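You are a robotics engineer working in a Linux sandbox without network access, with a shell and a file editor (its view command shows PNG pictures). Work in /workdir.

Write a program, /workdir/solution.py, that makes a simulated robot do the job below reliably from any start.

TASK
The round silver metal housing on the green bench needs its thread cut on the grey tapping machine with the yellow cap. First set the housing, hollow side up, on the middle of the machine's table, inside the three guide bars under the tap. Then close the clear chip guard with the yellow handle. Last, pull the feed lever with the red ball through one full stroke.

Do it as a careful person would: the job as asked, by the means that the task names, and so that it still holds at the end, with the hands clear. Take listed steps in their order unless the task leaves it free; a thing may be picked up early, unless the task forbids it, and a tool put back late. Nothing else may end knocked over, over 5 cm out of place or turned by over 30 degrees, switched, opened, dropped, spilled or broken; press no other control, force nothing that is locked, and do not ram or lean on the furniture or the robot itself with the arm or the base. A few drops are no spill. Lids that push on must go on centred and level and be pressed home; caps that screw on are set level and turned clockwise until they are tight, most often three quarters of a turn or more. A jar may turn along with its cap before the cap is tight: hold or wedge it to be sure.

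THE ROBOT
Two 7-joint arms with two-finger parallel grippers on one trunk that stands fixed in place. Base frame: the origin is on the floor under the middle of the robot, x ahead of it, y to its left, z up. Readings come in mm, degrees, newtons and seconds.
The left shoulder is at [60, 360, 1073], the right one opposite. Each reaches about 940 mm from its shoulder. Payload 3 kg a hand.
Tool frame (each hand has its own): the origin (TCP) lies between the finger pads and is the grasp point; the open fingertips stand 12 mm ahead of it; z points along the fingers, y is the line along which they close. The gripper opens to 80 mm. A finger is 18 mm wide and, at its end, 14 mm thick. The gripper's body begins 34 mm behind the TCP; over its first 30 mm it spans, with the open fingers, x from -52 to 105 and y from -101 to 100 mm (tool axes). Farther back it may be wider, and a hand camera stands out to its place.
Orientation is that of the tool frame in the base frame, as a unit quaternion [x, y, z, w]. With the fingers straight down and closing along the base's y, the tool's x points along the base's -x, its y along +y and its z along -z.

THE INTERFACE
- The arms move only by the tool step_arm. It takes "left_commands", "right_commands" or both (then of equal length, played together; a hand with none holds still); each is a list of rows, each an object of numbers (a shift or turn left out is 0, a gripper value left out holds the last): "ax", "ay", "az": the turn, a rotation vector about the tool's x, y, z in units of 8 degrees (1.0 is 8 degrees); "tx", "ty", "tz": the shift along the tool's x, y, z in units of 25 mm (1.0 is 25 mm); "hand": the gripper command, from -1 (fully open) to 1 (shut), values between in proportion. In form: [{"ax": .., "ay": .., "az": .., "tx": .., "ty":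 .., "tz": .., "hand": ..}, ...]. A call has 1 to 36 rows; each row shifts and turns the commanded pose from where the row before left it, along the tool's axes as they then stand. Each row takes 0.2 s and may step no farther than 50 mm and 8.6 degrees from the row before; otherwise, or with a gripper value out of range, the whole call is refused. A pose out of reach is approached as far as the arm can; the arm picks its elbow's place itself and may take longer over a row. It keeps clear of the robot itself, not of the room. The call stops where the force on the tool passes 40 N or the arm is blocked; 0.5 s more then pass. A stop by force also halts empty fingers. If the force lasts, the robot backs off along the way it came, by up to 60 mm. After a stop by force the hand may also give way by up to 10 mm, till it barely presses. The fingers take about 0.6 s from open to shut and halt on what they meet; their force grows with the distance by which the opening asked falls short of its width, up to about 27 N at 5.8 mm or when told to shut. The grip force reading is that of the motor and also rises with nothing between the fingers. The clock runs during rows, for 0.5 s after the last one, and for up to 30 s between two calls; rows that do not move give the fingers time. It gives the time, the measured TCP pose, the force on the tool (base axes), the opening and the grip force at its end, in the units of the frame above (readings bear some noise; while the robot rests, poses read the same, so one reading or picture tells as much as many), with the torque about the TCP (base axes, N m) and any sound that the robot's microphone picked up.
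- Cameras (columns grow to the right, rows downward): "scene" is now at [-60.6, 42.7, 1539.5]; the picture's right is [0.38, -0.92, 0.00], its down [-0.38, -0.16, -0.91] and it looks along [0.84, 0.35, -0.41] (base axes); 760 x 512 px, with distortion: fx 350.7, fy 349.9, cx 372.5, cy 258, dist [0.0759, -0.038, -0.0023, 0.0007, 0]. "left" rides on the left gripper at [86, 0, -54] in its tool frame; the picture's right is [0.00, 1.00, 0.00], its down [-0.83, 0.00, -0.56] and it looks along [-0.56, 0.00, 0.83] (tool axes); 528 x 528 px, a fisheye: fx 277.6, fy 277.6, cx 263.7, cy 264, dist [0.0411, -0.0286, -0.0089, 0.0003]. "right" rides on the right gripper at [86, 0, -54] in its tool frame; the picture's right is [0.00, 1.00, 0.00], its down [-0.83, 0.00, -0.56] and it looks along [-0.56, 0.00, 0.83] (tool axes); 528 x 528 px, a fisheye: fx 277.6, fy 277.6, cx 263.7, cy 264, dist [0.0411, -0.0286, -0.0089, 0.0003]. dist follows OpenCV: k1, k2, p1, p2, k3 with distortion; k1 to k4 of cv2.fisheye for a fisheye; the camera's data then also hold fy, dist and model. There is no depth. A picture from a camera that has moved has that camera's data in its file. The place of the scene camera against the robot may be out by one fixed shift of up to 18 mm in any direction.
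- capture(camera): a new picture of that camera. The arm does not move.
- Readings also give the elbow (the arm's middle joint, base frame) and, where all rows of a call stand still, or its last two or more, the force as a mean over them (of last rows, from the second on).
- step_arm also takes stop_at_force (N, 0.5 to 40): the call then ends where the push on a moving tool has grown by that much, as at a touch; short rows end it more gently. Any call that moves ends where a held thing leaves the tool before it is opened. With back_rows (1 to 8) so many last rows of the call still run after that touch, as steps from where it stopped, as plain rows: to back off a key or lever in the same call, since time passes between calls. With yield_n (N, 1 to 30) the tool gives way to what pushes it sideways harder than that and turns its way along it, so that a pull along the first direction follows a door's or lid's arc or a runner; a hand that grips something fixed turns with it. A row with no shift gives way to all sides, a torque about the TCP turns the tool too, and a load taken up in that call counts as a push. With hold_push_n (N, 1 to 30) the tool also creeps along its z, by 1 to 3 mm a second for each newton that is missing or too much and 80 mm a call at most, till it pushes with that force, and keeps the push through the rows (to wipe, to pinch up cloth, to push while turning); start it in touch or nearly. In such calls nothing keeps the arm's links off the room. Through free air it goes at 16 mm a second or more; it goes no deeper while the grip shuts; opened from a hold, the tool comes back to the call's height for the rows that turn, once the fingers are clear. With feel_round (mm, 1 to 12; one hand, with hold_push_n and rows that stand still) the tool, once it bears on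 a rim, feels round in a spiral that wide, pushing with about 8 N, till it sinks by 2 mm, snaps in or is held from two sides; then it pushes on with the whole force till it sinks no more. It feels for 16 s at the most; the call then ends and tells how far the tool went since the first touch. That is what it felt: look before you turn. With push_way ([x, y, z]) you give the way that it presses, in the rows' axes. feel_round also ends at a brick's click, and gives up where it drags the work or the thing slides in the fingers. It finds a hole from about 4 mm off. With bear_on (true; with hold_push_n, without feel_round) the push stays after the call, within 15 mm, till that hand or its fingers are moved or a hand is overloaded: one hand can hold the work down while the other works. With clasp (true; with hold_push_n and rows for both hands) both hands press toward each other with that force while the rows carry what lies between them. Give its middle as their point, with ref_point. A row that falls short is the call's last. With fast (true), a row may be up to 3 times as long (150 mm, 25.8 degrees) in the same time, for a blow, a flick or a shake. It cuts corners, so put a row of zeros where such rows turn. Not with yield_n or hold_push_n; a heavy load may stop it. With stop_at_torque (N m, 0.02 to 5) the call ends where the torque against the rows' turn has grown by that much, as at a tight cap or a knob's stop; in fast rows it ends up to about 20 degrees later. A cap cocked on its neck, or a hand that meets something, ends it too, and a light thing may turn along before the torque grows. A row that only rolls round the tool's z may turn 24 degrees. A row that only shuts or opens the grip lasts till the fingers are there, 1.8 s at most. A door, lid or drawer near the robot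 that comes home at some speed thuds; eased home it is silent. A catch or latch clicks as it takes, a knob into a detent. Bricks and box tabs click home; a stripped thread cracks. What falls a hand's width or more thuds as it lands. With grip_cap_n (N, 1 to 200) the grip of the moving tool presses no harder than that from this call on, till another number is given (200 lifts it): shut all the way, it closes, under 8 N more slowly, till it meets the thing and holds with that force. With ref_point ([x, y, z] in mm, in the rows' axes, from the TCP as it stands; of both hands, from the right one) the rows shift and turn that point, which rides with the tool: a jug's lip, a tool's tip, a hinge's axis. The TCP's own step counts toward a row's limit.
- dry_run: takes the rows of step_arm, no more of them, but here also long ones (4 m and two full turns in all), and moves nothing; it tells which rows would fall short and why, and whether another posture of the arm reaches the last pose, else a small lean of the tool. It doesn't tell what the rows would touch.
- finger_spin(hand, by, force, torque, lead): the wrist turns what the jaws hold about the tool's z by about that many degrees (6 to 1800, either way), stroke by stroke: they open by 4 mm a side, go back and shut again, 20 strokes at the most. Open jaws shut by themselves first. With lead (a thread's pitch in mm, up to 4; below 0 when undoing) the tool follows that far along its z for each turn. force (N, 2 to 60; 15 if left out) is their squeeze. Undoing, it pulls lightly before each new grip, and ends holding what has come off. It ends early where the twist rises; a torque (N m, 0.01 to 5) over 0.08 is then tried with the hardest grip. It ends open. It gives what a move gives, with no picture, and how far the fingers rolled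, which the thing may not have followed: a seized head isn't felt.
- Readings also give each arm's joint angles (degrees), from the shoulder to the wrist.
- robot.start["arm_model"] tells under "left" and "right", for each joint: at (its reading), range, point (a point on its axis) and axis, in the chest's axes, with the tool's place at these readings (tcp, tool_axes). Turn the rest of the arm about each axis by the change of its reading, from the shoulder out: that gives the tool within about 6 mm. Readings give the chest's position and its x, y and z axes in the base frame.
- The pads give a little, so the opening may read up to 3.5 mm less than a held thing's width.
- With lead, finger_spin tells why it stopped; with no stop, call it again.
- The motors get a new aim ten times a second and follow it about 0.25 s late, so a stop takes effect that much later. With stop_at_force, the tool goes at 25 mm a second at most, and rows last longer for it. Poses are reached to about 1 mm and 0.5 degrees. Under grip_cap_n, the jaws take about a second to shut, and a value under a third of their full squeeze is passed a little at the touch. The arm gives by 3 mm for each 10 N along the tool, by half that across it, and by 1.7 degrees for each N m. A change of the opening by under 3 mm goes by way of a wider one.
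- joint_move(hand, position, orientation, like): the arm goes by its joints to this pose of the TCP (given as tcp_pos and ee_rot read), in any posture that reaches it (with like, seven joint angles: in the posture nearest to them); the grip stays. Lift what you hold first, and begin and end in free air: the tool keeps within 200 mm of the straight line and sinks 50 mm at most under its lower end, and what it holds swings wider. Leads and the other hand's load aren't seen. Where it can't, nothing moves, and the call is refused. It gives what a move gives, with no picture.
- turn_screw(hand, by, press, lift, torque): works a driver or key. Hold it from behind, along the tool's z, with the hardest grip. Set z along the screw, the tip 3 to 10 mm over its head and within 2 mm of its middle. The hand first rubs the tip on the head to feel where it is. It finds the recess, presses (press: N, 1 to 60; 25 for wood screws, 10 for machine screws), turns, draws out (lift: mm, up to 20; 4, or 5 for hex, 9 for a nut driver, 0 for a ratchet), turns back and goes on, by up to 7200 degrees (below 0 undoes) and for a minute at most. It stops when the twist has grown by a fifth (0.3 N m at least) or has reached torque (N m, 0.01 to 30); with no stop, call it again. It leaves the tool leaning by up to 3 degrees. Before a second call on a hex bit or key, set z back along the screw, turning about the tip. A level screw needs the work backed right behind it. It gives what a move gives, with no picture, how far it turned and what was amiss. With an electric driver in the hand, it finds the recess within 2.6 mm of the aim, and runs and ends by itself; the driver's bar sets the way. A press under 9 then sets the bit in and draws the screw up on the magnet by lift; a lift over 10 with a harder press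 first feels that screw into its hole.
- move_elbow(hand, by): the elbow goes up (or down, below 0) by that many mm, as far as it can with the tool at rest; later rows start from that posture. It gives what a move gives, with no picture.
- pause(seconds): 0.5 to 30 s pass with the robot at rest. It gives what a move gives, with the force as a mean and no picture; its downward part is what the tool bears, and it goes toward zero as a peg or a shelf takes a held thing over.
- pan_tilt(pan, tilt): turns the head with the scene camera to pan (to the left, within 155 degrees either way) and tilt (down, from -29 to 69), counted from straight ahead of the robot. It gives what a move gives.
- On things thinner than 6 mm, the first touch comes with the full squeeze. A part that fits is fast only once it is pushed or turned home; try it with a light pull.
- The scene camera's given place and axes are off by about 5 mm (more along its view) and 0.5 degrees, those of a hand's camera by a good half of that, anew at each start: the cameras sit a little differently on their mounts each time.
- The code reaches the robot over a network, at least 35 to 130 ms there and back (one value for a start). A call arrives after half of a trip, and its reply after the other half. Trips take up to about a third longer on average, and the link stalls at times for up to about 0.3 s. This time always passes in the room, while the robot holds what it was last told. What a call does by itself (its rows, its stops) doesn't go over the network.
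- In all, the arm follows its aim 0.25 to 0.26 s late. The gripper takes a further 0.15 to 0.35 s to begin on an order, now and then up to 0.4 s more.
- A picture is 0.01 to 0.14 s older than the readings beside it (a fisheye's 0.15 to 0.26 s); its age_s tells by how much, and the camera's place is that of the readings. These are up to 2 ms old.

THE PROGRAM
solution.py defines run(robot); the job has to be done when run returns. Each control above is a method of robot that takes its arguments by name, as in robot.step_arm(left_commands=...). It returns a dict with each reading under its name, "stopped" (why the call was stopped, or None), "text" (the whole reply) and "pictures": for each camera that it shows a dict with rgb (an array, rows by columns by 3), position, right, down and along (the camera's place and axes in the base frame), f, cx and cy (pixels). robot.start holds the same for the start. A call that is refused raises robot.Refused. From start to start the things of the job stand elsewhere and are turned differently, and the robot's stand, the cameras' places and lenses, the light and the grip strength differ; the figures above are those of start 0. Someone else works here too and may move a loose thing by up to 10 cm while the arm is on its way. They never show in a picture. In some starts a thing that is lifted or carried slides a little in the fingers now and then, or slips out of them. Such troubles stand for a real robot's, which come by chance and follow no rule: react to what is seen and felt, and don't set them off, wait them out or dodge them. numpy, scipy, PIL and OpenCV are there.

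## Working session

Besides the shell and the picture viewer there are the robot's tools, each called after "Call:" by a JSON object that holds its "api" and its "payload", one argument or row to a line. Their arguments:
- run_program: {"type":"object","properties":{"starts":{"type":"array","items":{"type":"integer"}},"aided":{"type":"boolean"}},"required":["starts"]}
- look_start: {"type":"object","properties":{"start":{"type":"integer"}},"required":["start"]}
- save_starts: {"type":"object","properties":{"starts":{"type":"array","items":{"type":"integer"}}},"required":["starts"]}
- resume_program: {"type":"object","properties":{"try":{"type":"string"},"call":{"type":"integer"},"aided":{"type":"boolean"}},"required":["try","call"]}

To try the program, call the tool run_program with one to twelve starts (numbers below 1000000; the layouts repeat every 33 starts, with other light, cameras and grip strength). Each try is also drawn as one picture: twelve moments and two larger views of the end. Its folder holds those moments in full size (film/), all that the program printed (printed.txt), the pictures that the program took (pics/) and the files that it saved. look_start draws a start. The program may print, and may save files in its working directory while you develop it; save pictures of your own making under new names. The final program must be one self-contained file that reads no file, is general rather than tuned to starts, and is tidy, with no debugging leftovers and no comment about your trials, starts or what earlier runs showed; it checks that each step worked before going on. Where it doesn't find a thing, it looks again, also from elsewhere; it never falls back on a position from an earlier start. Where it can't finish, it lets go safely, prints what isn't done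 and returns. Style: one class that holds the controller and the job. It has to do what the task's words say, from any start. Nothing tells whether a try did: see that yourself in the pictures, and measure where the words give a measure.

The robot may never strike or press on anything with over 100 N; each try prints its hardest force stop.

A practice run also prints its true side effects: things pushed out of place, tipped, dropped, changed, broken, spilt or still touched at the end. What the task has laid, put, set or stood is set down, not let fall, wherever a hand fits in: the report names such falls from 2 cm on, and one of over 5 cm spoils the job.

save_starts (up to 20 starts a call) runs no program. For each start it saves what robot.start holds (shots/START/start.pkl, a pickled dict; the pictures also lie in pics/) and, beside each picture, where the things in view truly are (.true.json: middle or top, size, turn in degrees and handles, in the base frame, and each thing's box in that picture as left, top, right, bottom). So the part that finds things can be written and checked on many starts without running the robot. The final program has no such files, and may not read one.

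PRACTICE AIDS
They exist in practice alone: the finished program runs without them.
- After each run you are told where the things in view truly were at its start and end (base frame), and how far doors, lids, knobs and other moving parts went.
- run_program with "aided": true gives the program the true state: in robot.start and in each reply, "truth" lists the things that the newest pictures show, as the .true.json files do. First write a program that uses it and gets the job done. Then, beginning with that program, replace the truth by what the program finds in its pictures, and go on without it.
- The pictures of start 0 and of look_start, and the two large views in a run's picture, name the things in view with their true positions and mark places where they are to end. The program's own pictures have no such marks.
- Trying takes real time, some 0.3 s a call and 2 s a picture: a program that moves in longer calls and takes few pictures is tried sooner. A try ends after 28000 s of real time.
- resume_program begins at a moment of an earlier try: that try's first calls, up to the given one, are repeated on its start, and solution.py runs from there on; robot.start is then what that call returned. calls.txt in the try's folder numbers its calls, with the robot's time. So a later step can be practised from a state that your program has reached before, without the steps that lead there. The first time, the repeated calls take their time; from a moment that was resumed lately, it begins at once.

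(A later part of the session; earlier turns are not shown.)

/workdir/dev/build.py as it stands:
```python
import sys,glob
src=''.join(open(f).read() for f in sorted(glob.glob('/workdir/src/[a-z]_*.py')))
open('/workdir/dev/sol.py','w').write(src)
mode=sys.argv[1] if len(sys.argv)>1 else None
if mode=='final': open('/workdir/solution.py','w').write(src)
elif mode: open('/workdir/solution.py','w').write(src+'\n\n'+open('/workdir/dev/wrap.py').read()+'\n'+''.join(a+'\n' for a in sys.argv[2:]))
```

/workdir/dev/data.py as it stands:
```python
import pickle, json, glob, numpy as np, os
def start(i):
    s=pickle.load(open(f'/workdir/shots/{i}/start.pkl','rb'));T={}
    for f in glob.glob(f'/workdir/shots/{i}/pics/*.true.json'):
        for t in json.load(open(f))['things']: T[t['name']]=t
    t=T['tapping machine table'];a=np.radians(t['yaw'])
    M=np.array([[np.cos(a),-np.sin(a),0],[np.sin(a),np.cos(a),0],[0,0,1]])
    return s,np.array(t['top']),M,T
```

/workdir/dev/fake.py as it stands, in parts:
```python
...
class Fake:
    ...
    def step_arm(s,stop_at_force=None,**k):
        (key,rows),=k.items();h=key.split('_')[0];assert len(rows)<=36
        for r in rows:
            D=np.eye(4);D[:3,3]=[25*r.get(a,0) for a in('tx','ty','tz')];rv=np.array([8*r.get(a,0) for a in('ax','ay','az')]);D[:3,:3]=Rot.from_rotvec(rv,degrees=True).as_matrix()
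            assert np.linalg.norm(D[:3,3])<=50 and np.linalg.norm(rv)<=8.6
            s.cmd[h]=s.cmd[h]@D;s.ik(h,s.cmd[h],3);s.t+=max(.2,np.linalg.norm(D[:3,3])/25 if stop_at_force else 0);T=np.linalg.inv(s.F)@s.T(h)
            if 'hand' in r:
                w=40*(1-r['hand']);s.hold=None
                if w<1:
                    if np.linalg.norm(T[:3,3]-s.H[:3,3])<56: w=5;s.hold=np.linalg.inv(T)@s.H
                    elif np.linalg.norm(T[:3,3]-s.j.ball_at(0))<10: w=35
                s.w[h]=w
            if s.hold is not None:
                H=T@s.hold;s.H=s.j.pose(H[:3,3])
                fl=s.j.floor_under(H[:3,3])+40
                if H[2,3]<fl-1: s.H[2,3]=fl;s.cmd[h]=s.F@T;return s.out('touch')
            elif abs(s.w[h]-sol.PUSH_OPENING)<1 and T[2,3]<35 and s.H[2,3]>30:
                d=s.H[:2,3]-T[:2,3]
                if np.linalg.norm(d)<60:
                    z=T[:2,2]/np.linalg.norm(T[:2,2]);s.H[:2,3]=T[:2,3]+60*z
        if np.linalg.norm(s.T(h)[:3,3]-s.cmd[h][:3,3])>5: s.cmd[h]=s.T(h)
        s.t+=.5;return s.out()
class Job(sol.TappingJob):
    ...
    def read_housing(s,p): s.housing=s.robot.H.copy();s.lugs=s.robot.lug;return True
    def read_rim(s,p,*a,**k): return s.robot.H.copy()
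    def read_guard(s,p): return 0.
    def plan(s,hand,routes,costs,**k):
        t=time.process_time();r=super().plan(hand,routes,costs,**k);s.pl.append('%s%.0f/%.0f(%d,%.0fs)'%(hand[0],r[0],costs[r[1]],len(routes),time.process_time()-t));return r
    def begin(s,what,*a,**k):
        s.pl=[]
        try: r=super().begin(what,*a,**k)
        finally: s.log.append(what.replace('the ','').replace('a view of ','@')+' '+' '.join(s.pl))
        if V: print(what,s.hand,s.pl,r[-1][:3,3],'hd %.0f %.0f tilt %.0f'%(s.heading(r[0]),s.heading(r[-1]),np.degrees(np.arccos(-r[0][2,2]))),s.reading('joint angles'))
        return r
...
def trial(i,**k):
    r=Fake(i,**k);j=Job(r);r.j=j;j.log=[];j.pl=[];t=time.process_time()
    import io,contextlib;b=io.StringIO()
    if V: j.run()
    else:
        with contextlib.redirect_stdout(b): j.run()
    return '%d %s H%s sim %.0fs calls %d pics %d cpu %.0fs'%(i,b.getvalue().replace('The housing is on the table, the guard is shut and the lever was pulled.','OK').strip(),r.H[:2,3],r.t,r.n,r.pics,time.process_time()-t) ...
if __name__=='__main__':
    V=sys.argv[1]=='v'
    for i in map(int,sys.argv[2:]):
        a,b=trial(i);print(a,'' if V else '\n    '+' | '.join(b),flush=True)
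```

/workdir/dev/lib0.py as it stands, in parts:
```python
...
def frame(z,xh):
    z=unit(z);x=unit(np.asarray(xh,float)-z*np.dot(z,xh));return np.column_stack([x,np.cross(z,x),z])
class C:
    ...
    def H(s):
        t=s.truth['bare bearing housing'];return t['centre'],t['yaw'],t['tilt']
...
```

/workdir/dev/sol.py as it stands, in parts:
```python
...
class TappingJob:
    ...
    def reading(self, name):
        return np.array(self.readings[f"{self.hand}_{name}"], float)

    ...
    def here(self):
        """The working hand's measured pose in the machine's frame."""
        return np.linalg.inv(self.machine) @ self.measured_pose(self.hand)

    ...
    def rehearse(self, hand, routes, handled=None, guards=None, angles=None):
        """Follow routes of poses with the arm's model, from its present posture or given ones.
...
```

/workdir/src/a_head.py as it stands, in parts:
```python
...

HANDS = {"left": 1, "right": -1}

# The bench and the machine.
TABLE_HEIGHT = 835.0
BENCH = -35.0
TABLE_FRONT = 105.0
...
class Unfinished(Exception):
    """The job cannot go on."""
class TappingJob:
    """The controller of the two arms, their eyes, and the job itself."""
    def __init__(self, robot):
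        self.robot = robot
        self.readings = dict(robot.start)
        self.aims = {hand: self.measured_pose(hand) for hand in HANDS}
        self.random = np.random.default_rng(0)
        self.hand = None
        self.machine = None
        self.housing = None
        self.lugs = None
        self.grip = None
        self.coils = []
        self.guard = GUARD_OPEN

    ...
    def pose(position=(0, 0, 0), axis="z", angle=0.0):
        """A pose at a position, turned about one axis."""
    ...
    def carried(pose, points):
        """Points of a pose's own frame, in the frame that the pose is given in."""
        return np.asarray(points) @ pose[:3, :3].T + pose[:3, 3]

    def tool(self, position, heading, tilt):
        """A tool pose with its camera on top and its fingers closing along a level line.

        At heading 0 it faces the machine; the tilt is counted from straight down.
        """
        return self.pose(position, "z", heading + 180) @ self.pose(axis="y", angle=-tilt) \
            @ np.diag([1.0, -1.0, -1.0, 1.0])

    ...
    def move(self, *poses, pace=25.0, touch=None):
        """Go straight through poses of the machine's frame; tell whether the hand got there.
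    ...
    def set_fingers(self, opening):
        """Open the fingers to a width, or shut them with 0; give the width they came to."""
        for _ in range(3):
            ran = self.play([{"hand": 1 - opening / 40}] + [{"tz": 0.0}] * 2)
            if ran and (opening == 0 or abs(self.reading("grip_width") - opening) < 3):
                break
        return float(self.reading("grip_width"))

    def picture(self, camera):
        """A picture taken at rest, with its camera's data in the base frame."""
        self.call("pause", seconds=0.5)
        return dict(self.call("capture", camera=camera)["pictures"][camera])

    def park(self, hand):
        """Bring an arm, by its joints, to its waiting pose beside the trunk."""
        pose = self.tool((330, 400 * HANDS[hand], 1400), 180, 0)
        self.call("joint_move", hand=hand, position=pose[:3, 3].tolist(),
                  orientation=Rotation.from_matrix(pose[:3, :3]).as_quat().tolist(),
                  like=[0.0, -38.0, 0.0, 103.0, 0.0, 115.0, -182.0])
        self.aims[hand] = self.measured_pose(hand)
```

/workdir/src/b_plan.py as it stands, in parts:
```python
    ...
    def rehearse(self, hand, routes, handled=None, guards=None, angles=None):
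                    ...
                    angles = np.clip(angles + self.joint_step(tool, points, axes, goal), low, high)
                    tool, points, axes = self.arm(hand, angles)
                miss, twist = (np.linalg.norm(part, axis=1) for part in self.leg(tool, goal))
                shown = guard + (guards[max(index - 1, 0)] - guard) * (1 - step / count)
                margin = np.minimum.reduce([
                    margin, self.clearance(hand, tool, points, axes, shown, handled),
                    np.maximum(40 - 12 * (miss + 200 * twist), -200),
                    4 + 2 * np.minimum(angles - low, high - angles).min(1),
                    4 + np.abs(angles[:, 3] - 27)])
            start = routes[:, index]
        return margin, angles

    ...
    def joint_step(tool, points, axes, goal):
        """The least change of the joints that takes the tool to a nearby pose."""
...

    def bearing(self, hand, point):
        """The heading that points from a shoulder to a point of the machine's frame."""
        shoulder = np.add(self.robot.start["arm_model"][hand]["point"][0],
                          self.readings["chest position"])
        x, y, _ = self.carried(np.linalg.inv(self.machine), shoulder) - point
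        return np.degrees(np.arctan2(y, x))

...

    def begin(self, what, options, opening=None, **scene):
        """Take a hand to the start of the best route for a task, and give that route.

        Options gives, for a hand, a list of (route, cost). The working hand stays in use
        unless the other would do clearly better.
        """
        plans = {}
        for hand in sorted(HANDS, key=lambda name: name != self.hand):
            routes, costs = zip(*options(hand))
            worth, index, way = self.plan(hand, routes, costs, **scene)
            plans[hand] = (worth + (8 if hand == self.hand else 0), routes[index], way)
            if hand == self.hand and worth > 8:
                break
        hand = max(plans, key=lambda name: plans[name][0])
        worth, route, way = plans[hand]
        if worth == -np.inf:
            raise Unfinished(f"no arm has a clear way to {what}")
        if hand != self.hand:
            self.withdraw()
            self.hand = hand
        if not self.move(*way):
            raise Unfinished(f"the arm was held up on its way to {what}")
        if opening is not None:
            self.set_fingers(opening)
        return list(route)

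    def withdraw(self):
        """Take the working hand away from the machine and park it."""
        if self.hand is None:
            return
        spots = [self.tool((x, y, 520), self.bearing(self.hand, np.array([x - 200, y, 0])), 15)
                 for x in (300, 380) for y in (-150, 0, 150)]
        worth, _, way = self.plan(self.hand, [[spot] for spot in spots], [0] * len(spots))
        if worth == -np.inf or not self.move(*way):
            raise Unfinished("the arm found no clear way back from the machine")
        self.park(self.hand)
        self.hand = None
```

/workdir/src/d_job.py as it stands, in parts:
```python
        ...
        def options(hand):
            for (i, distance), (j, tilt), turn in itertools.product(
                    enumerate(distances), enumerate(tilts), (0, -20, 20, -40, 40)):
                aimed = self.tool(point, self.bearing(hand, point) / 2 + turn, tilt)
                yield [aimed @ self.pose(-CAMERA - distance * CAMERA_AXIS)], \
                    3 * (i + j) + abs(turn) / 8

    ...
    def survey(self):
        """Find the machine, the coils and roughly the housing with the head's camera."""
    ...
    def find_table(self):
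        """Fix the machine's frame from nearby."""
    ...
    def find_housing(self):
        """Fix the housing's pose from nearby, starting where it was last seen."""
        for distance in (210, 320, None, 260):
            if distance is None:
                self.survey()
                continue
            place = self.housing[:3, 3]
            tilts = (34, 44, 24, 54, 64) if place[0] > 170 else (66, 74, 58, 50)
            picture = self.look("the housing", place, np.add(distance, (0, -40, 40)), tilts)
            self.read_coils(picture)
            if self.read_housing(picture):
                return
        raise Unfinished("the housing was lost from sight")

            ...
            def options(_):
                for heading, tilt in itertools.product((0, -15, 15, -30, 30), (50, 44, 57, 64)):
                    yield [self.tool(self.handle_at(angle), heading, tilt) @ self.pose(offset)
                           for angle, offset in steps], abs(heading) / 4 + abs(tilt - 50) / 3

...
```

```bash
cd /workdir && python3 - <<'EOF'
p='/workdir/src/b_plan.py';s=open(p).read()
i=s.index('    def begin(')
s=s[:i]+'''    def begin(self, what, options, opening=None, **scene):
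        """Take a hand to the start of the best route for a task, and give that route.

        Options gives, for a hand, pairs of a route and its cost. The working hand stays in
        use unless the other would do clearly better.
        """
        plans = {}
        for hand in sorted(HANDS, key=lambda name: name != self.hand):
            pairs = list(options(hand))
            if pairs:
                routes, costs = zip(*pairs)
                worth, index, way = self.plan(hand, routes, costs, **scene)
                if worth > -np.inf:
                    plans[hand] = (worth + (12 if hand == self.hand else 0), routes[index], way)
                    if hand == self.hand and worth > 0:
                        break
        if not plans:
            if self.parked:
                raise Unfinished(f"no arm has a clear way to {what}")
            self.withdraw()
            return self.begin(what, options, opening, **scene)
        hand = max(plans, key=lambda name: plans[name][0])
        if hand != self.hand:
            self.withdraw()
        _, route, way = plans[hand]
        self.hand, self.parked = hand, False
        if not self.move(*way):
            raise Unfinished(f"the arm was held up on its way to {what}")
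        if opening is not None:
            self.set_fingers(opening)
        return list(route)

    def withdraw(self):
        """Take the working hand away from the machine and park it."""
        if self.parked:
            return
        spots = [self.tool((x, y, 520), self.bearing(self.hand, np.array([x - 200, y, 0])), 15)
                 for x in (300, 380) for y in (-150, 0, 150)]
        worth, _, way = self.plan(self.hand, [[spot] for spot in spots], [0] * len(spots))
        if worth == -np.inf or not self.move(*way):
            raise Unfinished("the arm found no clear way back from the machine")
        self.park(self.hand)
        self.parked = True
'''
s=s.replace('''    def bearing(self, hand, point):
        """The heading that points from a shoulder to a point of the machine's frame."""
        shoulder = np.add(self.robot.start["arm_model"][hand]["point"][0],
                          self.readings["chest position"])
        x, y, _ = self.carried(np.linalg.inv(self.machine), shoulder) - point
''','''    def shoulder(self, hand):
        return self.carried(np.linalg.inv(self.machine), np.add(
            self.robot.start["arm_model"][hand]["point"][0], self.readings["chest position"]))

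    def bearing(self, hand, point):
        """The heading that points from a shoulder to a point of the machine's frame."""
        x, y, _ = self.shoulder(hand) - point
''')
open(p,'w').write(s)
p='/workdir/src/a_head.py';s=open(p).read()
s=s.replace('''        self.hand = None
''','''        self.hand = None
        self.parked = True
''')
open(p,'w').write(s)
p='/workdir/src/d_job.py';s=open(p).read()
s=s.replace('''        self.survey()
        self.find_table()
''','''        self.survey()
        self.hand = min(HANDS, key=lambda hand: np.linalg.norm(
            self.shoulder(hand) - self.housing[:3, 3] / 4))
        self.find_table()
''')
open(p,'w').write(s)
EOF
python3 dev/build.py; cd dev; export OMP_NUM_THREADS=1 OPENBLAS_NUM_THREADS=1; (python3 fake.py q 0 1 2 3 4 5 6 7 8 9 > f1.txt 2>&1 & python3 fake.py q 10 11 12 13 14 15 16 17 18 19 > f2.txt 2>&1; wait); cat f1.txt f2.txt | sed -E 's/\([0-9]+,[0-9]+s\)//g; s/housing on table/push/; s/housing/H/g'
```

```text
0 OK H[-0.  0.] sim 162s calls 66 pics 17 cpu 34s 
    @table l28/2 | @H l28/2 | H l-7/16 r-inf/10 | @H l15/6 | push l23/2 | @H l19/8 | guard l8/2 | lever l25/2
1 Not done: closing the guard, pulling the lever (the arm found no clear way back from the machine).
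The hand stays where it is: the arm found no clear way back from the machine. H[-0. -0.] sim 79s calls 46 pics 16 cpu 29s 
    @table l28/2 | @H l30/0 | H l-6/14 r-6/15 | @H l15/6 | push l20/5 | @H l19/8 | guard l-inf/0 r20/0 l-inf/0
2 Not done: setting the H on the table, closing the guard, pulling the lever (the arm found no clear way back from the machine).
The hand stays where it is: the arm found no clear way back from the machine. H[270.  62.] sim 32s calls 10 pics 3 cpu 20s 
    @table r25/5 | @H r-5/11 l30/0 r30/0 | H l-inf/7 r-inf/10 l-inf/0
3 OK H[-0. -0.] sim 165s calls 68 pics 17 cpu 27s 
    @table l28/2 | @H l28/2 | H l-3/12 r-3/12 | @H l15/6 | push l22/0 | @H l12/3 | guard l7/2 | lever l-inf/16 r7/9 l30/0
4 Not done: setting the H on the table, closing the guard, pulling the lever (the arm found no clear way back from the machine).
The hand stays where it is: the arm found no clear way back from the machine. H[171. 143.] sim 213s calls 95 pics 27 cpu 68s 
    @table r28/2 | @H r28/2 | H r-7/17 l-6/16 | @H r17/2 | H r-7/16 l-6/15 | @H r7/2 | H r-11/16 l-7/15 | @H r13/2 | H r-8/14 l-5/14 | @H r12/3 | H r-inf/10 l-4/13 r-inf/0
5 OK H[-0.  0.] sim 160s calls 66 pics 17 cpu 24s 
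    @table l28/2 | @H l30/0 | H l-6/15 r-8/15 | @H l13/6 | push l22/0 | @H l17/8 | guard l8/2 | lever l25/2
6 Not done: setting the H on the table, closing the guard, pulling the lever (the arm found no clear way back from the machine).
The hand stays where it is: the arm found no clear way back from the machine. H[154. 107.] sim 70s calls 28 pics 8 cpu 22s 
    @table r25/5 | @H r30/0 | H r-7/16 l-inf/10 | @H r-inf/8 l24/6 r-inf/0
7 OK H[-0. -0.] sim 226s calls 91 pics 23 cpu 50s 
    @table r28/2 | @H r28/2 | H r-10/18 l-inf/11 | H r-10/18 l-inf/11 | @H r10/0 | H r-5/14 l-inf/7 | @H r12/8 | push r5/3 | @H r12/3 | guard r8/0 | lever r25/2
8 Not done: setting the H on the table, closing the guard, pulling the lever (the arm found no clear way back from the machine).
The hand stays where it is: the arm found no clear way back from the machine. H[ 64. 282.] sim 80s calls 30 pics 8 cpu 39s 
    @table r25/5 | @H r28/2 | H r-12/18 l-inf/10 | H r-12/18 l-inf/10 | @H r-inf/0 l-inf/0 r-inf/0
9 OK H[-0.  0.] sim 158s calls 66 pics 17 cpu 26s 
    @table r28/2 | @H r28/2 | H r-6/15 l-7/16 | @H r15/6 | push r9/0 | @H r12/8 | guard r8/2 | lever r25/2
10 OK H[-0.  0.] sim 183s calls 71 pics 17 cpu 48s 
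    @table l25/5 | @H l19/6 | H l-7/16 r-inf/7 | @H l0/6 | push l15/7 | @H l18/8 | guard l-inf/8 r4/12 l5/0 | lever r-inf/1 l25/2 r30/0
11 Not done: closing the guard, pulling the lever (the arm found no clear way back from the machine).
The hand stays where it is: the arm found no clear way back from the machine. H[-0.  0.] sim 102s calls 48 pics 16 cpu 45s 
    @table l25/5 | @H l30/0 | H l-14/18 r-inf/12 | H l-14/18 r-inf/12 | @H l15/8 | push l4/7 | @H l17/11 | guard l-inf/10 r-inf/0 l-inf/0
12 Not done: closing the guard, pulling the lever (the arm found no clear way back from the machine).
The hand stays where it is: the arm found no clear way back from the machine. H[-0.  0.] sim 84s calls 46 pics 16 cpu 18s 
    @table l25/5 | @H l28/2 | H l-12/21 r-inf/10 | @H l15/8 | push l16/9 | @H l18/8 | guard l-inf/8 r4/12 l-inf/0
13 OK H[-0.  0.] sim 171s calls 68 pics 17 cpu 30s 
    @table r28/2 | @H r28/2 | H r-6/15 l-6/15 | @H r8/6 | push r22/0 | @H r12/8 | guard r-inf/5 l20/0 r26/0 | lever l24/2
14 OK H[-0. -0.] sim 157s calls 66 pics 17 cpu 26s 
    @table l28/2 | @H l30/0 | H l-4/13 r-4/14 | @H l15/6 | push l22/0 | @H l17/8 | guard l8/2 | lever l25/2
15 OK H[-0.  0.] sim 178s calls 70 pics 17 cpu 33s 
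    @table r28/2 | @H r28/2 | H r-8/15 l-inf/9 | @H r15/6 | push r20/5 | @H r19/8 | guard r-2/4 l20/0 r10/0 | lever l-inf/1 r25/2 l30/0
16 OK H[-0.  0.] sim 248s calls 112 pics 29 cpu 50s 
    @table r28/2 | @H r28/2 | H r-7/15 l-6/15 | @H r20/3 | H r-4/12 l-2/11 | @H r14/2 | H r-4/13 l-9/13 | @H r9/6 | push r22/0 | @H r17/8 | guard r7/2 | lever r25/2
17 Not done: setting the H on the table, closing the guard, pulling the lever (the arm found no clear way back from the machine).
The hand stays where it is: the arm found no clear way back from the machine. H[159.  55.] sim 66s calls 30 pics 8 cpu 21s 
    @table l28/2 | @H l24/6 | H l-inf/11 r-3/12 l30/0 | @H r-inf/0 l28/2 r-inf/0
18 OK H[-0. -0.] sim 165s calls 66 pics 17 cpu 23s 
    @table l28/2 | @H l30/0 | H l-12/19 r-14/20 | @H l18/6 | push l20/5 | @H l19/8 | guard l7/0 | lever l25/2
19 OK H[-0. -0.] sim 155s calls 66 pics 17 cpu 18s 
    @table l28/2 | @H l28/2 | H l-4/12 r-6/15 | @H l15/6 | push l22/0 | @H l15/8 | guard l7/2 | lever l16/4
```

```bash
cd /workdir/dev; python3 - <<'EOF'
s=open('fake.py').read()
s=s.replace("V=0\n",'''    def move(s,*p,**k):
        ok=super().move(*p,**k)
        if V and not ok: print('  move failed',s.readings['stopped'],s.here()[:3,3],'goal',p[-1][:3,3],s.reading('joint angles'))
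        return ok
    def why(s,hand,route,**k):
        rec=[];c=s.clearance
        def cl(h,tool,points,axes,g,hd):
            v=c(h,tool,points,axes,g,hd);rec.append((s.carried(np.linalg.inv(s.machine),tool[0,:3,3]),v[0],last[0]));return v
        arm=s.arm;last=[None]
        def ar(h,q): last[0]=q[0];return arm(h,q)
        s.clearance=cl;s.arm=ar;m=s.rehearse(hand,[route],**k)[0];del s.clearance,s.arm
        print('  margin',m)
        for r in rec[::max(len(rec)//12,1)]+[min(rec,key=lambda r:r[1])]: print('   ',r[0],'%.0f'%r[1],r[2])
V=0
''')
s=s.replace("r=super().plan(hand,routes,costs,**k);","r=super().plan(hand,routes,costs,**k);V>1 and r[0]==-np.inf and s.why(hand,list(r[2])+list(routes[r[1]]),handled=k.get('handled'));")
s=s.replace("V=sys.argv[1]=='v'","V={'q':0,'v':1,'w':2}[sys.argv[1]]")
open('fake.py','w').write(s)
EOF
export OMP_NUM_THREADS=1 OPENBLAS_NUM_THREADS=1; (python3 fake.py w 1 > f1.txt 2>&1 & python3 fake.py v 8 6 > f2.txt 2>&1; wait); cat f1.txt f2.txt
```

```text
a view of the table left ['l28/2(60,3s)'] [234.  45. 157.] hd 13 13 tilt 78 [ -75.  -80.  100.  135.    6.  -16. -100.]
a view of the housing left ['l30/0(75,1s)'] [297. 159. 122.] hd -17 -17 tilt 34 [-115.  -18.  148.  128.  -24.    4. -136.]
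the housing left ['l-6/14(330,5s)', 'r-6/15(330,5s)'] [117. -44.  73.] hd 8 8 tilt 41 [ -88.  -40.  122.  130.  -22.    0. -101.]
  move failed None [ 98. -45.  33.] goal [ 98. -45.  23.] [-131.  -48.  140.  104.  -18.    7. -112.]
a view of the housing left ['l15/6(60,1s)'] [152.  16.  82.] hd 12 12 tilt 66 [-96. -73. 108. 120. -13. -18. -92.]
the housing on the table left ['l20/5(20,0s)'] [81. 14. 72.] hd 10 10 tilt 62 [-96. -68. 109. 123. -16. -21. -94.]
a view of the housing left ['l19/8(60,1s)'] [79. 18. 73.] hd 13 13 tilt 74 [-105.  -87.  105.  103.   -6.  -15.  -88.]
  margin [-21.]
    [79. 18. 73.] 41 [-105.  -87.  105.  103.   -6.  -15.  -88.]
    [83. 16. 96.] 17 [-105.  -80.  106.  106.  -10.  -16.  -91.]
    [ 90.  13. 142.] -1 [-107.  -65.  109.  108.  -20.  -16.  -97.]
    [ 98.   9. 188.] -11 [-110.  -50.  113.  110.  -30.  -12. -104.]
    [106.   5. 234.] -13 [-116.  -33.  123.  110.  -38.   -4. -112.]
    [113.   2. 280.] 19 [-129.  -20.  140.  110.  -36.    6. -126.]
    [117.  -0. 304.] 26 [-135.  -15.  148.  109.  -30.   11. -135.]
    [137.  -0. 273.] 29 [-130.  -15.  142.  114.  -38.    7. -126.]
    [143.  -0. 242.] 9 [-126.  -18.  138.  116.  -43.    3. -120.]
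    [136.  -0. 233.] 1 [-128.  -20.  139.  115.  -42.    2. -120.]
    [159.  -0. 253.] 22 [-122.  -15.  134.  118.  -46.    4. -117.]
    [165.   0. 227.] 8 [-119.  -18.  130.  119.  -51.    0. -110.]
    [154.  -0. 196.] 6 [-121.  -24.  130.  118.  -50.   -4. -108.]
    [133.  -0. 171.] -2 [-126.  -30.  134.  114.  -48.   -6. -108.]
    [107.  -0. 157.] -16 [-133.  -33.  140.  109.  -46.   -6. -110.]
    [134.   0. 179.] -3 [-126.  -28.  135.  114.  -48.   -5. -109.]
    [102.   7. 211.] -21 [-112.  -41.  117.  110.  -34.   -9. -108.]
  margin [-15.]
    [101.  24.  74.] 33 [-103.  -82.  106.  108.   -9.  -19.  -90.]
    [145.  36.  78.] 33 [-100.  -73.  108.  117.  -17.  -25.  -95.]
    [189.  48.  81.] 34 [-97. -64. 109. 123. -26. -30. -98.]
    [232.  60.  84.] 44 [ -95.  -54.  110.  129.  -36.  -31. -101.]
    [276.  72.  87.] 69 [ -94.  -44.  110.  133.  -48.  -31. -103.]
    [320.  84.  90.] 101 [ -95.  -33.  113.  135.  -61.  -27. -102.]
    [320.  84. 141.] 91 [-103.  -14.  122.  133.  -78.  -11.  -96.]
    [320.  84. 186.] 99 [-122.   -1.  146.  139.  -53.   -0. -126.]
    [320.  84. 233.] 114 [-122.    6.  148.  139.  -41.    7. -139.]
    [320.  84. 281.] 117 [-119.   11.  148.  137.  -36.   15. -144.]
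    [320.  84. 329.] 134 [-118.   15.  149.  134.  -33.   22. -148.]
    [320.  84. 377.] 163 [-116.   18.  149.  129.  -30.   30. -151.]
    [320.  84. 424.] 198 [-115.   20.  150.  123.  -28.   37. -153.]
    [320.  84. 472.] 238 [-114.   20.  150.  117.  -26.   43. -155.]
    [320.  84. 520.] 259 [-113.   19.  151.  109.  -24.   50. -158.]
    [310. 117. 520.] 238 [-109.    7.  146.   93.  -10.   66. -167.]
    [300. 150. 520.] 223 [-112.  -11.  141.   69.    6.   87. -175.]
    [123.  30.  76.] 33 [-101.  -78.  107.  113.  -13.  -22.  -93.]
Not done: closing the guard, pulling the lever (the arm found no clear way back from the machine).
  margin [-15.]
    [101.  24.  74.] 33 [-103.  -82.  106.  108.   -9.  -19.  -90.]
    [145.  36.  78.] 33 [-100.  -73.  108.  117.  -17.  -25.  -95.]
    [189.  48.  81.] 34 [-97. -64. 109. 123. -26. -30. -98.]
    [232.  60.  84.] 44 [ -95.  -54.  110.  129.  -36.  -31. -101.]
    [276.  72.  87.] 69 [ -94.  -44.  110.  133.  -48.  -31. -103.]
    [320.  84.  90.] 101 [ -95.  -33.  113.  135.  -61.  -27. -102.]
    [320.  84. 141.] 91 [-103.  -14.  122.  133.  -78.  -11.  -96.]
    [320.  84. 186.] 99 [-122.   -1.  146.  139.  -53.   -0. -126.]
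    [320.  84. 233.] 114 [-122.    6.  148.  139.  -41.    7. -139.]
    [320.  84. 281.] 117 [-119.   11.  148.  137.  -36.   15. -144.]
    [320.  84. 329.] 134 [-118.   15.  149.  134.  -33.   22. -148.]
    [320.  84. 377.] 163 [-116.   18.  149.  129.  -30.   30. -151.]
    [320.  84. 424.] 198 [-115.   20.  150.  123.  -28.   37. -153.]
    [320.  84. 472.] 238 [-114.   20.  150.  117.  -26.   43. -155.]
    [320.  84. 520.] 259 [-113.   19.  151.  109.  -24.   50. -158.]
    [310. 117. 520.] 238 [-109.    7.  146.   93.  -10.   66. -167.]
    [300. 150. 520.] 223 [-112.  -11.  141.   69.    6.   87. -175.]
    [123.  30.  76.] 33 [-101.  -78.  107.  113.  -13.  -22.  -93.]
The hand stays where it is: the arm found no clear way back from the machine.
1  H[-0. -0.] sim 79s calls 46 pics 16 cpu 21s 
a view of the table right ['r25/5(60,3s)'] [ 194. -128.  157.] hd -38 -38 tilt 78 [-94. -61. 106. 111. -49.  23. -57.]
a view of the housing right ['r28/2(75,2s)'] [349. 203. 122.] hd -28 -28 tilt 34 [-143.   -6.  120.  144.  -58.   -1. -115.]
the housing right ['r-12/18(330,7s)', 'l-inf/10(330,5s)'] [114. -47.  73.] hd -72 4 tilt 41 [-25.  25.  23. 121. -76.  48. -53.]
the housing right ['r-12/18(330,7s)', 'l-inf/10(330,5s)'] [114. -47.  73.] hd -72 4 tilt 41 [-25.  25.  23. 121. -76.  48. -53.]
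  move failed None [24. 27. 69.] goal [127.  -8.  48.] [   6.   80.  -45.   26.  -98.  -33. -100.]
  move failed None [ 85. 252. -41.] goal [234.  72.  48.] [ -19.   95.  -29.    6. -121.  -33.  -88.]
  move failed None [ 85. 252. -42.] goal [ 85. 252. -53.] [ -19.   95.  -29.    6. -120.  -33.  -88.]
  move failed None [826. 861. -35.] goal [125. 251. -11.] [ -74.   99.  -69.    6. -158.  -33.   -7.]
Not done: setting the housing on the table, closing the guard, pulling the lever (the arm found no clear way back from the machine).
The hand stays where it is: the arm found no clear way back from the machine.
8  H[ 64. 282.] sim 80s calls 30 pics 8 cpu 41s 
a view of the table right ['r25/5(60,2s)'] [229. -61. 157.] hd -17 -17 tilt 78 [  10.   60.   34.   63. -105.   99.  -62.]
a view of the housing right ['r30/0(75,1s)'] [220. 267. 122.] hd 19 19 tilt 34 [-56.   4.  46. 141. -74.  11. -95.]
the housing right ['r-7/16(330,4s)', 'l-inf/10(330,5s)'] [127. -34.  73.] hd -3 22 tilt 41 [-38.  26.  45. 127. -93.  46. -55.]
  move failed None [101.  34. 106.] goal [115.  33.  48.] [ -43.   99.  104.   63.  -70.   79. -209.]
  move failed None [204. 120.  71.] goal [222. 113.  48.] [ -68.   99.   92.  104.  -72.   69. -209.]
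  move failed None [201. 121.  10.] goal [204. 120.  -2.] [ -68.   99.   85.  103.  -73.   63. -209.]
Not done: setting the housing on the table, closing the guard, pulling the lever (the arm found no clear way back from the machine).
The hand stays where it is: the arm found no clear way back from the machine.
6  H[154. 107.] sim 70s calls 28 pics 8 cpu 18s 
```

```bash
cd /workdir && python3 - <<'EOF'
p='/workdir/src/b_plan.py';s=open(p).read()
s=s.replace("4 + np.abs(angles[:, 3] - 27)])","angles[:, 3] - STRETCHED])")
open(p,'w').write(s)
p='/workdir/src/a_head.py';s=open(p).read()
s=s.replace('''HANDS = {"left": 1, "right": -1}
''','''HANDS = {"left": 1, "right": -1}
PARKED = (330.0, 400.0, 1400.0)  # the left TCP's waiting place; the right one's is opposite
PARKED_POSTURE = [0.0, -38.0, 0.0, 103.0, 0.0, 115.0, -182.0]
STRETCHED = 33.0  # the elbow's angle with the arm all but straight
''')
s=s.replace("self.tool((330, 400 * HANDS[hand], 1400), 180, 0)","self.tool(np.multiply(PARKED, (1, HANDS[hand], 1)), 180, 0)").replace("like=[0.0, -38.0, 0.0, 103.0, 0.0, 115.0, -182.0])","like=PARKED_POSTURE)")
open(p,'w').write(s)
p='/workdir/src/d_job.py';s=open(p).read()
s=s.replace('''        for distance in (210, 320, None, 260):
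''','''        near = not self.parked and np.linalg.norm((self.here() - self.housing)[:3, 3]) < 130
        if near and self.read_housing(self.picture(self.hand)):
            return
        for distance in (210, 320, None, 260):
''')
open(p,'w').write(s)
s=open('dev/fake.py').read()
s=s.replace("def read_rim(s,p,*a,**k): return s.robot.H.copy()","def read_rim(s,p,g,*a,**k):\n        g=g.copy();g[:3,3]=s.robot.H[:3,3];return g")
s=s.replace("fl-1:","fl-.5:").replace("s.hold is not None:\n                H=T@s.hold;s.H=s.j.pose(H[:3,3])","s.hold is not None:\n                H=T@s.hold;s.H=s.j.pose(H[:3,3])")
s=s.replace("    for i in map(int,sys.argv[2:]):","    import os;exec(os.environ.get('SET',''))\n    for i in map(int,sys.argv[2:]):")
s=s.replace("s.log.append(what.replace('the ','').replace('a view of ','@')","s.log.append(what.replace('the ','').replace('a view of ','@').replace('housing on table','push').replace('housing','H')").replace("s.pl.append('%s%.0f/%.0f(%d,%.0fs)'%(hand[0],r[0],costs[r[1]],len(routes),time.process_time()-t))","s.pl.append('%s%.0f/%.0f'%(hand[0],r[0]+costs[r[1]],costs[r[1]]))")
s=s.replace("print(a,'' if V else '\\n    '+' | '.join(b),flush=True)","print(a,'' if V else ' | '.join(b),flush=True)").replace("'%d %s H%s sim %.0fs calls %d pics %d cpu %.0fs'%(","'%d %s H%s %.0fs'%(").replace(",r.H[:2,3],r.t,r.n,r.pics,time.process_time()-t)",",r.H[:2,3],r.t)")
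open('dev/fake.py','w').write(s)
EOF
python3 dev/build.py; cd dev; cat > all.sh <<'EOF'
export OMP_NUM_THREADS=1 OPENBLAS_NUM_THREADS=1; (python3 fake.py q ${A:-0 1 2 3 4 5 6 7 8 9} > f1.txt 2>&1 & python3 fake.py q ${B:-10 11 12 13 14 15 16 17 18 19} > f2.txt 2>&1; wait); cat f1.txt f2.txt | grep -v "^The hand stays" | cut -c1-230
EOF
python3 - <<'EOF'
import numpy as np, sol
from data import start
np.set_printoptions(precision=0,suppress=True,linewidth=150)
class R: pass
s,o,M,T=start(4);r=R();r.start=s
j=sol.TappingJob(r)
for P0,hd,tl in (((330,400,1400),180,0),((380,400,1350),170,20)):
  P=j.tool(P0,hd,tl)
  for q in ([-140,45,140,103,-10,110,-150],[-110,60,110,103,-30,110,-130],[-90,70,90,103,-50,110,-120],[-70,80,80,103,-70,110,-100]):
    q=np.array([q],float)
    for i in range(30):
        t,p,a=j.arm('left',q);q=q+j.joint_step(t,p,a,P[None])
    print(q[0],p[0,3],p[0,5])
EOF
```

```text
[-135.   45.  158.  102.  -18.  120. -161.] [ -40.  503. 1349.] [ 247.  429. 1607.]
[-112.   54.  153.  101.  -27.  126. -145.] [  18.  569. 1320.] [ 258.  450. 1607.]
[-102.   57.  152.  100.  -31.  130. -139.] [  49.  589. 1306.] [ 264.  458. 1607.]
[ -92.   62.  153.   98.  -34.  135. -131.] [  91.  605. 1287.] [ 272.  467. 1607.]
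[-136.   58.  156.  123.  -26.   92. -168.] [ -81.  544. 1303.] [ 234.  444. 1515.]
[-113.   68.  153.  121.  -40.  103. -154.] [  -8.  620. 1259.] [ 244.  463. 1517.]
[-104.   72.  153.  120.  -45.  109. -149.] [  31.  639. 1239.] [ 249.  470. 1519.]
[ -94.   77.  154.  119.  -50.  116. -143.] [  76.  652. 1218.] [ 254.  476. 1520.]
```

```bash
cd /workdir/dev; SET="sol.PARKED_POSTURE[:]=[-102,57,152,100,-31,130,-139]" bash all.sh
```

```text
0 OK H[-0. -0.] 172s @table l29/0 | @H l30/0 | H l7/19 r-inf/10 | H l7/19 r-inf/10 | push l20/4 | guard l12/5 | lever l27/3
1 OK H[-0.  0.] 151s @table l30/2 | @H l30/0 | H l9/14 r9/15 | push l19/0 | guard l8/0 | lever l27/2
2 OK H[-0.  0.] 154s @table r29/5 | @H r19/11 | H r6/17 l-inf/7 | push r14/4 | guard r10/2 | lever r16/3
3 OK H[-0. -0.] 158s @table l30/3 | @H l30/3 | H l9/12 r9/12 | push l20/0 | guard l8/0 | lever l-inf/1 r7/9 l30/0
4 Not done: setting the housing on the table, closing the guard, pulling the lever (the arm found no clear way back from the machine).
5 Not done: closing the guard, pulling the lever (the arm found no clear way back from the machine).
6 OK H[-0. -0.] 153s @table r30/0 | @H r30/0 | H r9/16 l-inf/10 | push r18/0 | guard r13/5 | lever r27/2
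7 OK H[-0. -0.] 153s @table r30/2 | @H r30/0 | H r9/17 l-inf/11 | push r9/3 | guard r8/0 | lever r27/2
8 OK H[-0. -0.] 154s @table r30/2 | @H r30/0 | H r9/16 l-inf/10 | push r18/3 | guard r8/0 | lever r27/2
9 Not done: setting the housing on the table, closing the guard, pulling the lever (the arm found no clear way back from the machine).
10 OK H[-0.  0.] 148s @table l30/2 | @H l30/3 | H l7/13 r-inf/7 | push l20/0 | guard l8/0 | lever l27/2
11 OK H[-0.  0.] 157s @table l30/5 | @H l30/0 | H l9/18 r-inf/12 | push l17/0 | guard l8/0 | lever l27/2
12 OK H[-0.  0.] 152s @table l30/2 | @H l30/0 | H l9/17 r-inf/10 | push l20/0 | guard l8/0 | lever l27/2
13 Not done: closing the guard, pulling the lever (the arm found no clear way back from the machine).
14 Not done: closing the guard, pulling the lever (the arm found no clear way back from the machine).
15 OK H[-0.  0.] 153s @table r30/2 | @H r30/0 | H r6/13 l-inf/9 | push r19/0 | guard r11/2 | lever r27/2
16 OK H[-0. -0.] 151s @table r30/3 | @H r30/0 | H r9/15 l2/16 | push r20/0 | guard r11/2 | lever r27/3
17 OK H[-0. -0.] 147s @table l30/3 | @H l29/3 | H l9/10 r10/11 | push l20/5 | guard l8/0 | lever l26/2
18 OK H[-0.  0.] 158s @table l30/2 | @H l30/0 | H l9/19 r9/19 | push l18/0 | guard l11/2 | lever l27/2
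19 OK H[-0.  0.] 150s @table l30/3 | @H l30/0 | H l8/9 r9/15 | push l20/0 | guard l8/0 | lever l7/4
```

```bash
cd /workdir/dev; export SET="sol.PARKED_POSTURE[:]=[-102,57,152,100,-31,130,-139]"; export OMP_NUM_THREADS=1 OPENBLAS_NUM_THREADS=1; (python3 fake.py w 4 > f1.txt 2>&1 & python3 fake.py w 5 > f2.txt 2>&1; wait); head -42 f1.txt; head -42 f2.txt
```

```text
a view of the table right ['r30/2'] [236. -33. 157.] hd -9 -9 tilt 78 [ -87.  -37.  119.  116. -102.   31.  -28.]
a view of the housing right ['r30/0'] [305. 245. 122.] hd 4 4 tilt 34 [-132.  -11.  131.  126. -142.  -15.  -35.]
  margin [-200.]
    [305. 245. 122.] 155 [-132.  -11.  131.  126. -142.  -15.  -35.]
    [303. 189. 112.] 119 [-164.  -10.  164.  131. -114.  -15.  -83.]
    [262. 255.  72.] 76 [-164.  -26.  151.  122.  -99.  -33. -116.]
    [210. 246.  27.] 39 [-164.  -39.  153.  105. -107.  -33. -124.]
    [196. 200.   3.] 30 [-164.  -44.  157.   98. -109.  -33. -128.]
    [193. 181. -16.] 11 [-164.  -47.  159.   96. -108.  -33. -127.]
    [164. 167. -11.] 16 [-164.  -50.  160.   88. -110.  -33. -119.]
    [122. 128.  -1.] 26 [-164.  -57.  162.   73. -116.  -33. -105.]
    [64. 84. 19.] 10 [-164.  -68.  163.   48. -123.  -33.  -87.]
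    [20. 88. 68.] 20 [-164.  -75.  155.   28. -125.  -33.  -74.]
    [14. 67. 59.] 4 [-157.  -79.  132.   29. -102.  -33.  -74.]
    [25. 48. 29.] 8 [-153.  -82.  127.   31.  -96.  -33.  -74.]
    [199. 175. -32.] -1 [-164.  -49.  159.   96. -106.  -33. -129.]
  margin [-157.]
    [313. 221. 123.] 105 [-137.   -7.  139.  130. -141.  -10.  -39.]
    [320. 197. 122.] 105 [-153.   -4.  160.  132. -150.   -5.  -31.]
    [318. 200. 146.] 128 [-136.   -1.  138.  136. -124.   -6.  -61.]
    [318. 203. 158.] 141 [-136.    4.  136.  143.  -97.   -4.  -91.]
    [324. 201. 186.] 158 [-134.   12.  137.  149.  -69.    2. -121.]
    [320. 197. 222.] 166 [-132.   18.  137.  149.  -63.    9. -127.]
    [320. 197. 247.] 169 [-129.   23.  137.  149.  -59.   14. -132.]
    [320. 197. 271.] 170 [-128.   27.  137.  147.  -56.   19. -135.]
    [320. 197. 296.] 174 [-127.   30.  138.  146.  -53.   24. -138.]
    [320. 197. 321.] 181 [-126.   33.  139.  144.  -51.   28. -140.]
    [320. 197. 346.] 188 [-125.   35.  140.  142.  -48.   32. -142.]
    [320. 197. 371.] 188 [-124.   36.  141.  139.  -46.   36. -144.]
    [320. 197. 396.] 191 [-123.   37.  142.  137.  -45.   40. -145.]
    [320. 197. 421.] 197 [-122.   38.  144.  133.  -43.   43. -147.]
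    [320. 197. 445.] 205 [-121.   38.  144.  130.  -41.   47. -148.]
    [320. 197. 470.] 216 [-120.   38.  145.  127.  -40.   50. -149.]
    [320. 197. 495.] 229 [-120.   37.  146.  123.  -38.   53. -151.]
    [320. 197. 520.] 243 [-119.   37.  147.  119.  -37.   56. -152.]
    [315. 185. 520.] 245 [-116.   32.  145.  113.  -32.   63. -155.]
    [310. 174. 520.] 241 [-113.   27.  142.  106.  -26.   70. -159.]
    [305. 162. 520.] 221 [-110.   21.  139.   99.  -20.   77. -162.]
    [300. 150. 520.] 201 [-107.   14.  134.   91.  -14.   84. -167.]
    [300. 150. 520.] 201 [-107.   14.  134.   91.  -14.   84. -167.]
    [320. 197. 122.] 105 [-153.   -4.  160.  132. -150.   -5.  -31.]
Not done: setting the housing on the table, closing the guard, pulling the lever (the arm found no clear way back from the machine).
a view of the table left ['l30/2'] [236.  33. 157.] hd 9 9 tilt 78 [ -87.  -37.  119.  116. -102.   31.  -28.]
a view of the housing left ['l30/0'] [370.  71. 122.] hd -20 -20 tilt 34 [-106.  -11.  142.  135.  -48.    5. -114.]
the housing left ['l9/15', 'r9/16'] [128. -32.  73.] hd -11 24 tilt 41 [-78. -52. 105. 134. -64. -26. -69.]
  move failed None [ 94. -47.  34.] goal [ 94. -47.  23.] [-139.  -47.  156.   93.  -41.   18.  -96.]
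the housing on the table left ['l20/3'] [81. 14. 72.] hd 10 10 tilt 56 [-108.  -47.  127.  105.  -70.    7.  -58.]
  margin [-22.]
    [99. 10. 62.] 43 [-123.  -52.  138.   91.  -63.    9.  -70.]
    [102.   9.  87.] 20 [-122.  -50.  137.   92.  -64.    8.  -70.]
    [107.   7. 136.] -5 [-120.  -44.  134.   95.  -67.    7.  -72.]
    [112.   5. 185.] -2 [-119.  -38.  133.   98.  -69.    7.  -75.]
    [117.   3. 234.] -5 [-118.  -33.  132.   99.  -70.    7.  -79.]
    [122.   1. 284.] 21 [-117.  -27.  133.  100.  -70.    8.  -84.]
    [124.  -0. 308.] 43 [-117.  -24.  133.  100.  -69.    8.  -87.]
    [140.   0. 275.] 25 [-112.  -27.  127.  103.  -79.    6.  -74.]
    [146.   0. 244.] 2 [-109.  -30.  124.  103.  -87.    4.  -63.]
    [141.  -0. 237.] -7 [-110.  -32.  124.  102.  -88.    3.  -61.]
    [168.  -0. 250.] 22 [-105.  -27.  121.  107.  -90.    6.  -61.]
    [167.  -0. 223.] 15 [-105.  -31.  121.  106.  -97.    5.  -51.]
    [156.  -0. 192.] 23 [-109.  -35.  124.  102. -104.    4.  -41.]
    [135.  -0. 167.] -5 [-114.  -40.  127.   97. -107.    3.  -36.]
    [110.  -0. 153.] -5 [-118.  -45.  129.   91. -104.    1.  -37.]
    [141.  -0. 168.] 1 [-113.  -40.  127.   98. -108.    4.  -36.]
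    [114.   4. 210.] -22 [-118.  -36.  132.   99.  -69.    7.  -76.]
  margin [-21.]
    [99. 10. 62.] 33 [-123.  -52.  138.   91.  -63.    9.  -70.]
    [111.   3.  82.] 17 [-123.  -47.  139.   95.  -63.    8.  -74.]
    [136. -11. 122.] -19 [-125.  -36.  143.  103.  -62.   10.  -83.]
    [160. -24. 162.] -21 [-128.  -26.  148.  110.  -58.   12.  -95.]
    [185. -38. 201.] 11 [-132.  -16.  153.  116.  -51.   16. -108.]
    [209. -52. 241.] 11 [-135.   -8.  157.  120.  -42.   21. -121.]
    [233. -66. 281.] 41 [-136.   -0.  159.  123.  -33.   27. -133.]
    [258. -80. 321.] 85 [-135.    7.  160.  124.  -27.   35. -142.]
    [282. -94. 361.] 132 [-134.   13.  159.  123.  -22.   44. -149.]
    [ 307. -108.  401.] 180 [-133.   18.  159.  120.  -19.   54. -154.]
    [ 331. -122.  440.] 218 [-132.   21.  159.  116.  -17.   64. -158.]
    [ 356. -136.  480.] 235 [-131.   23.  160.  111.  -14.   74. -162.]
    [ 380. -150.  520.] 259 [-131.   24.  160.  104.  -12.   84. -165.]
    [160. -24. 162.] -21 [-128.  -26.  148.  110.  -58.   12.  -95.]
Not done: closing the guard, pulling the lever (the arm found no clear way back from the machine).
  margin [-21.]
    [99. 10. 62.] 33 [-123.  -52.  138.   91.  -63.    9.  -70.]
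    [111.   3.  82.] 17 [-123.  -47.  139.   95.  -63.    8.  -74.]
```

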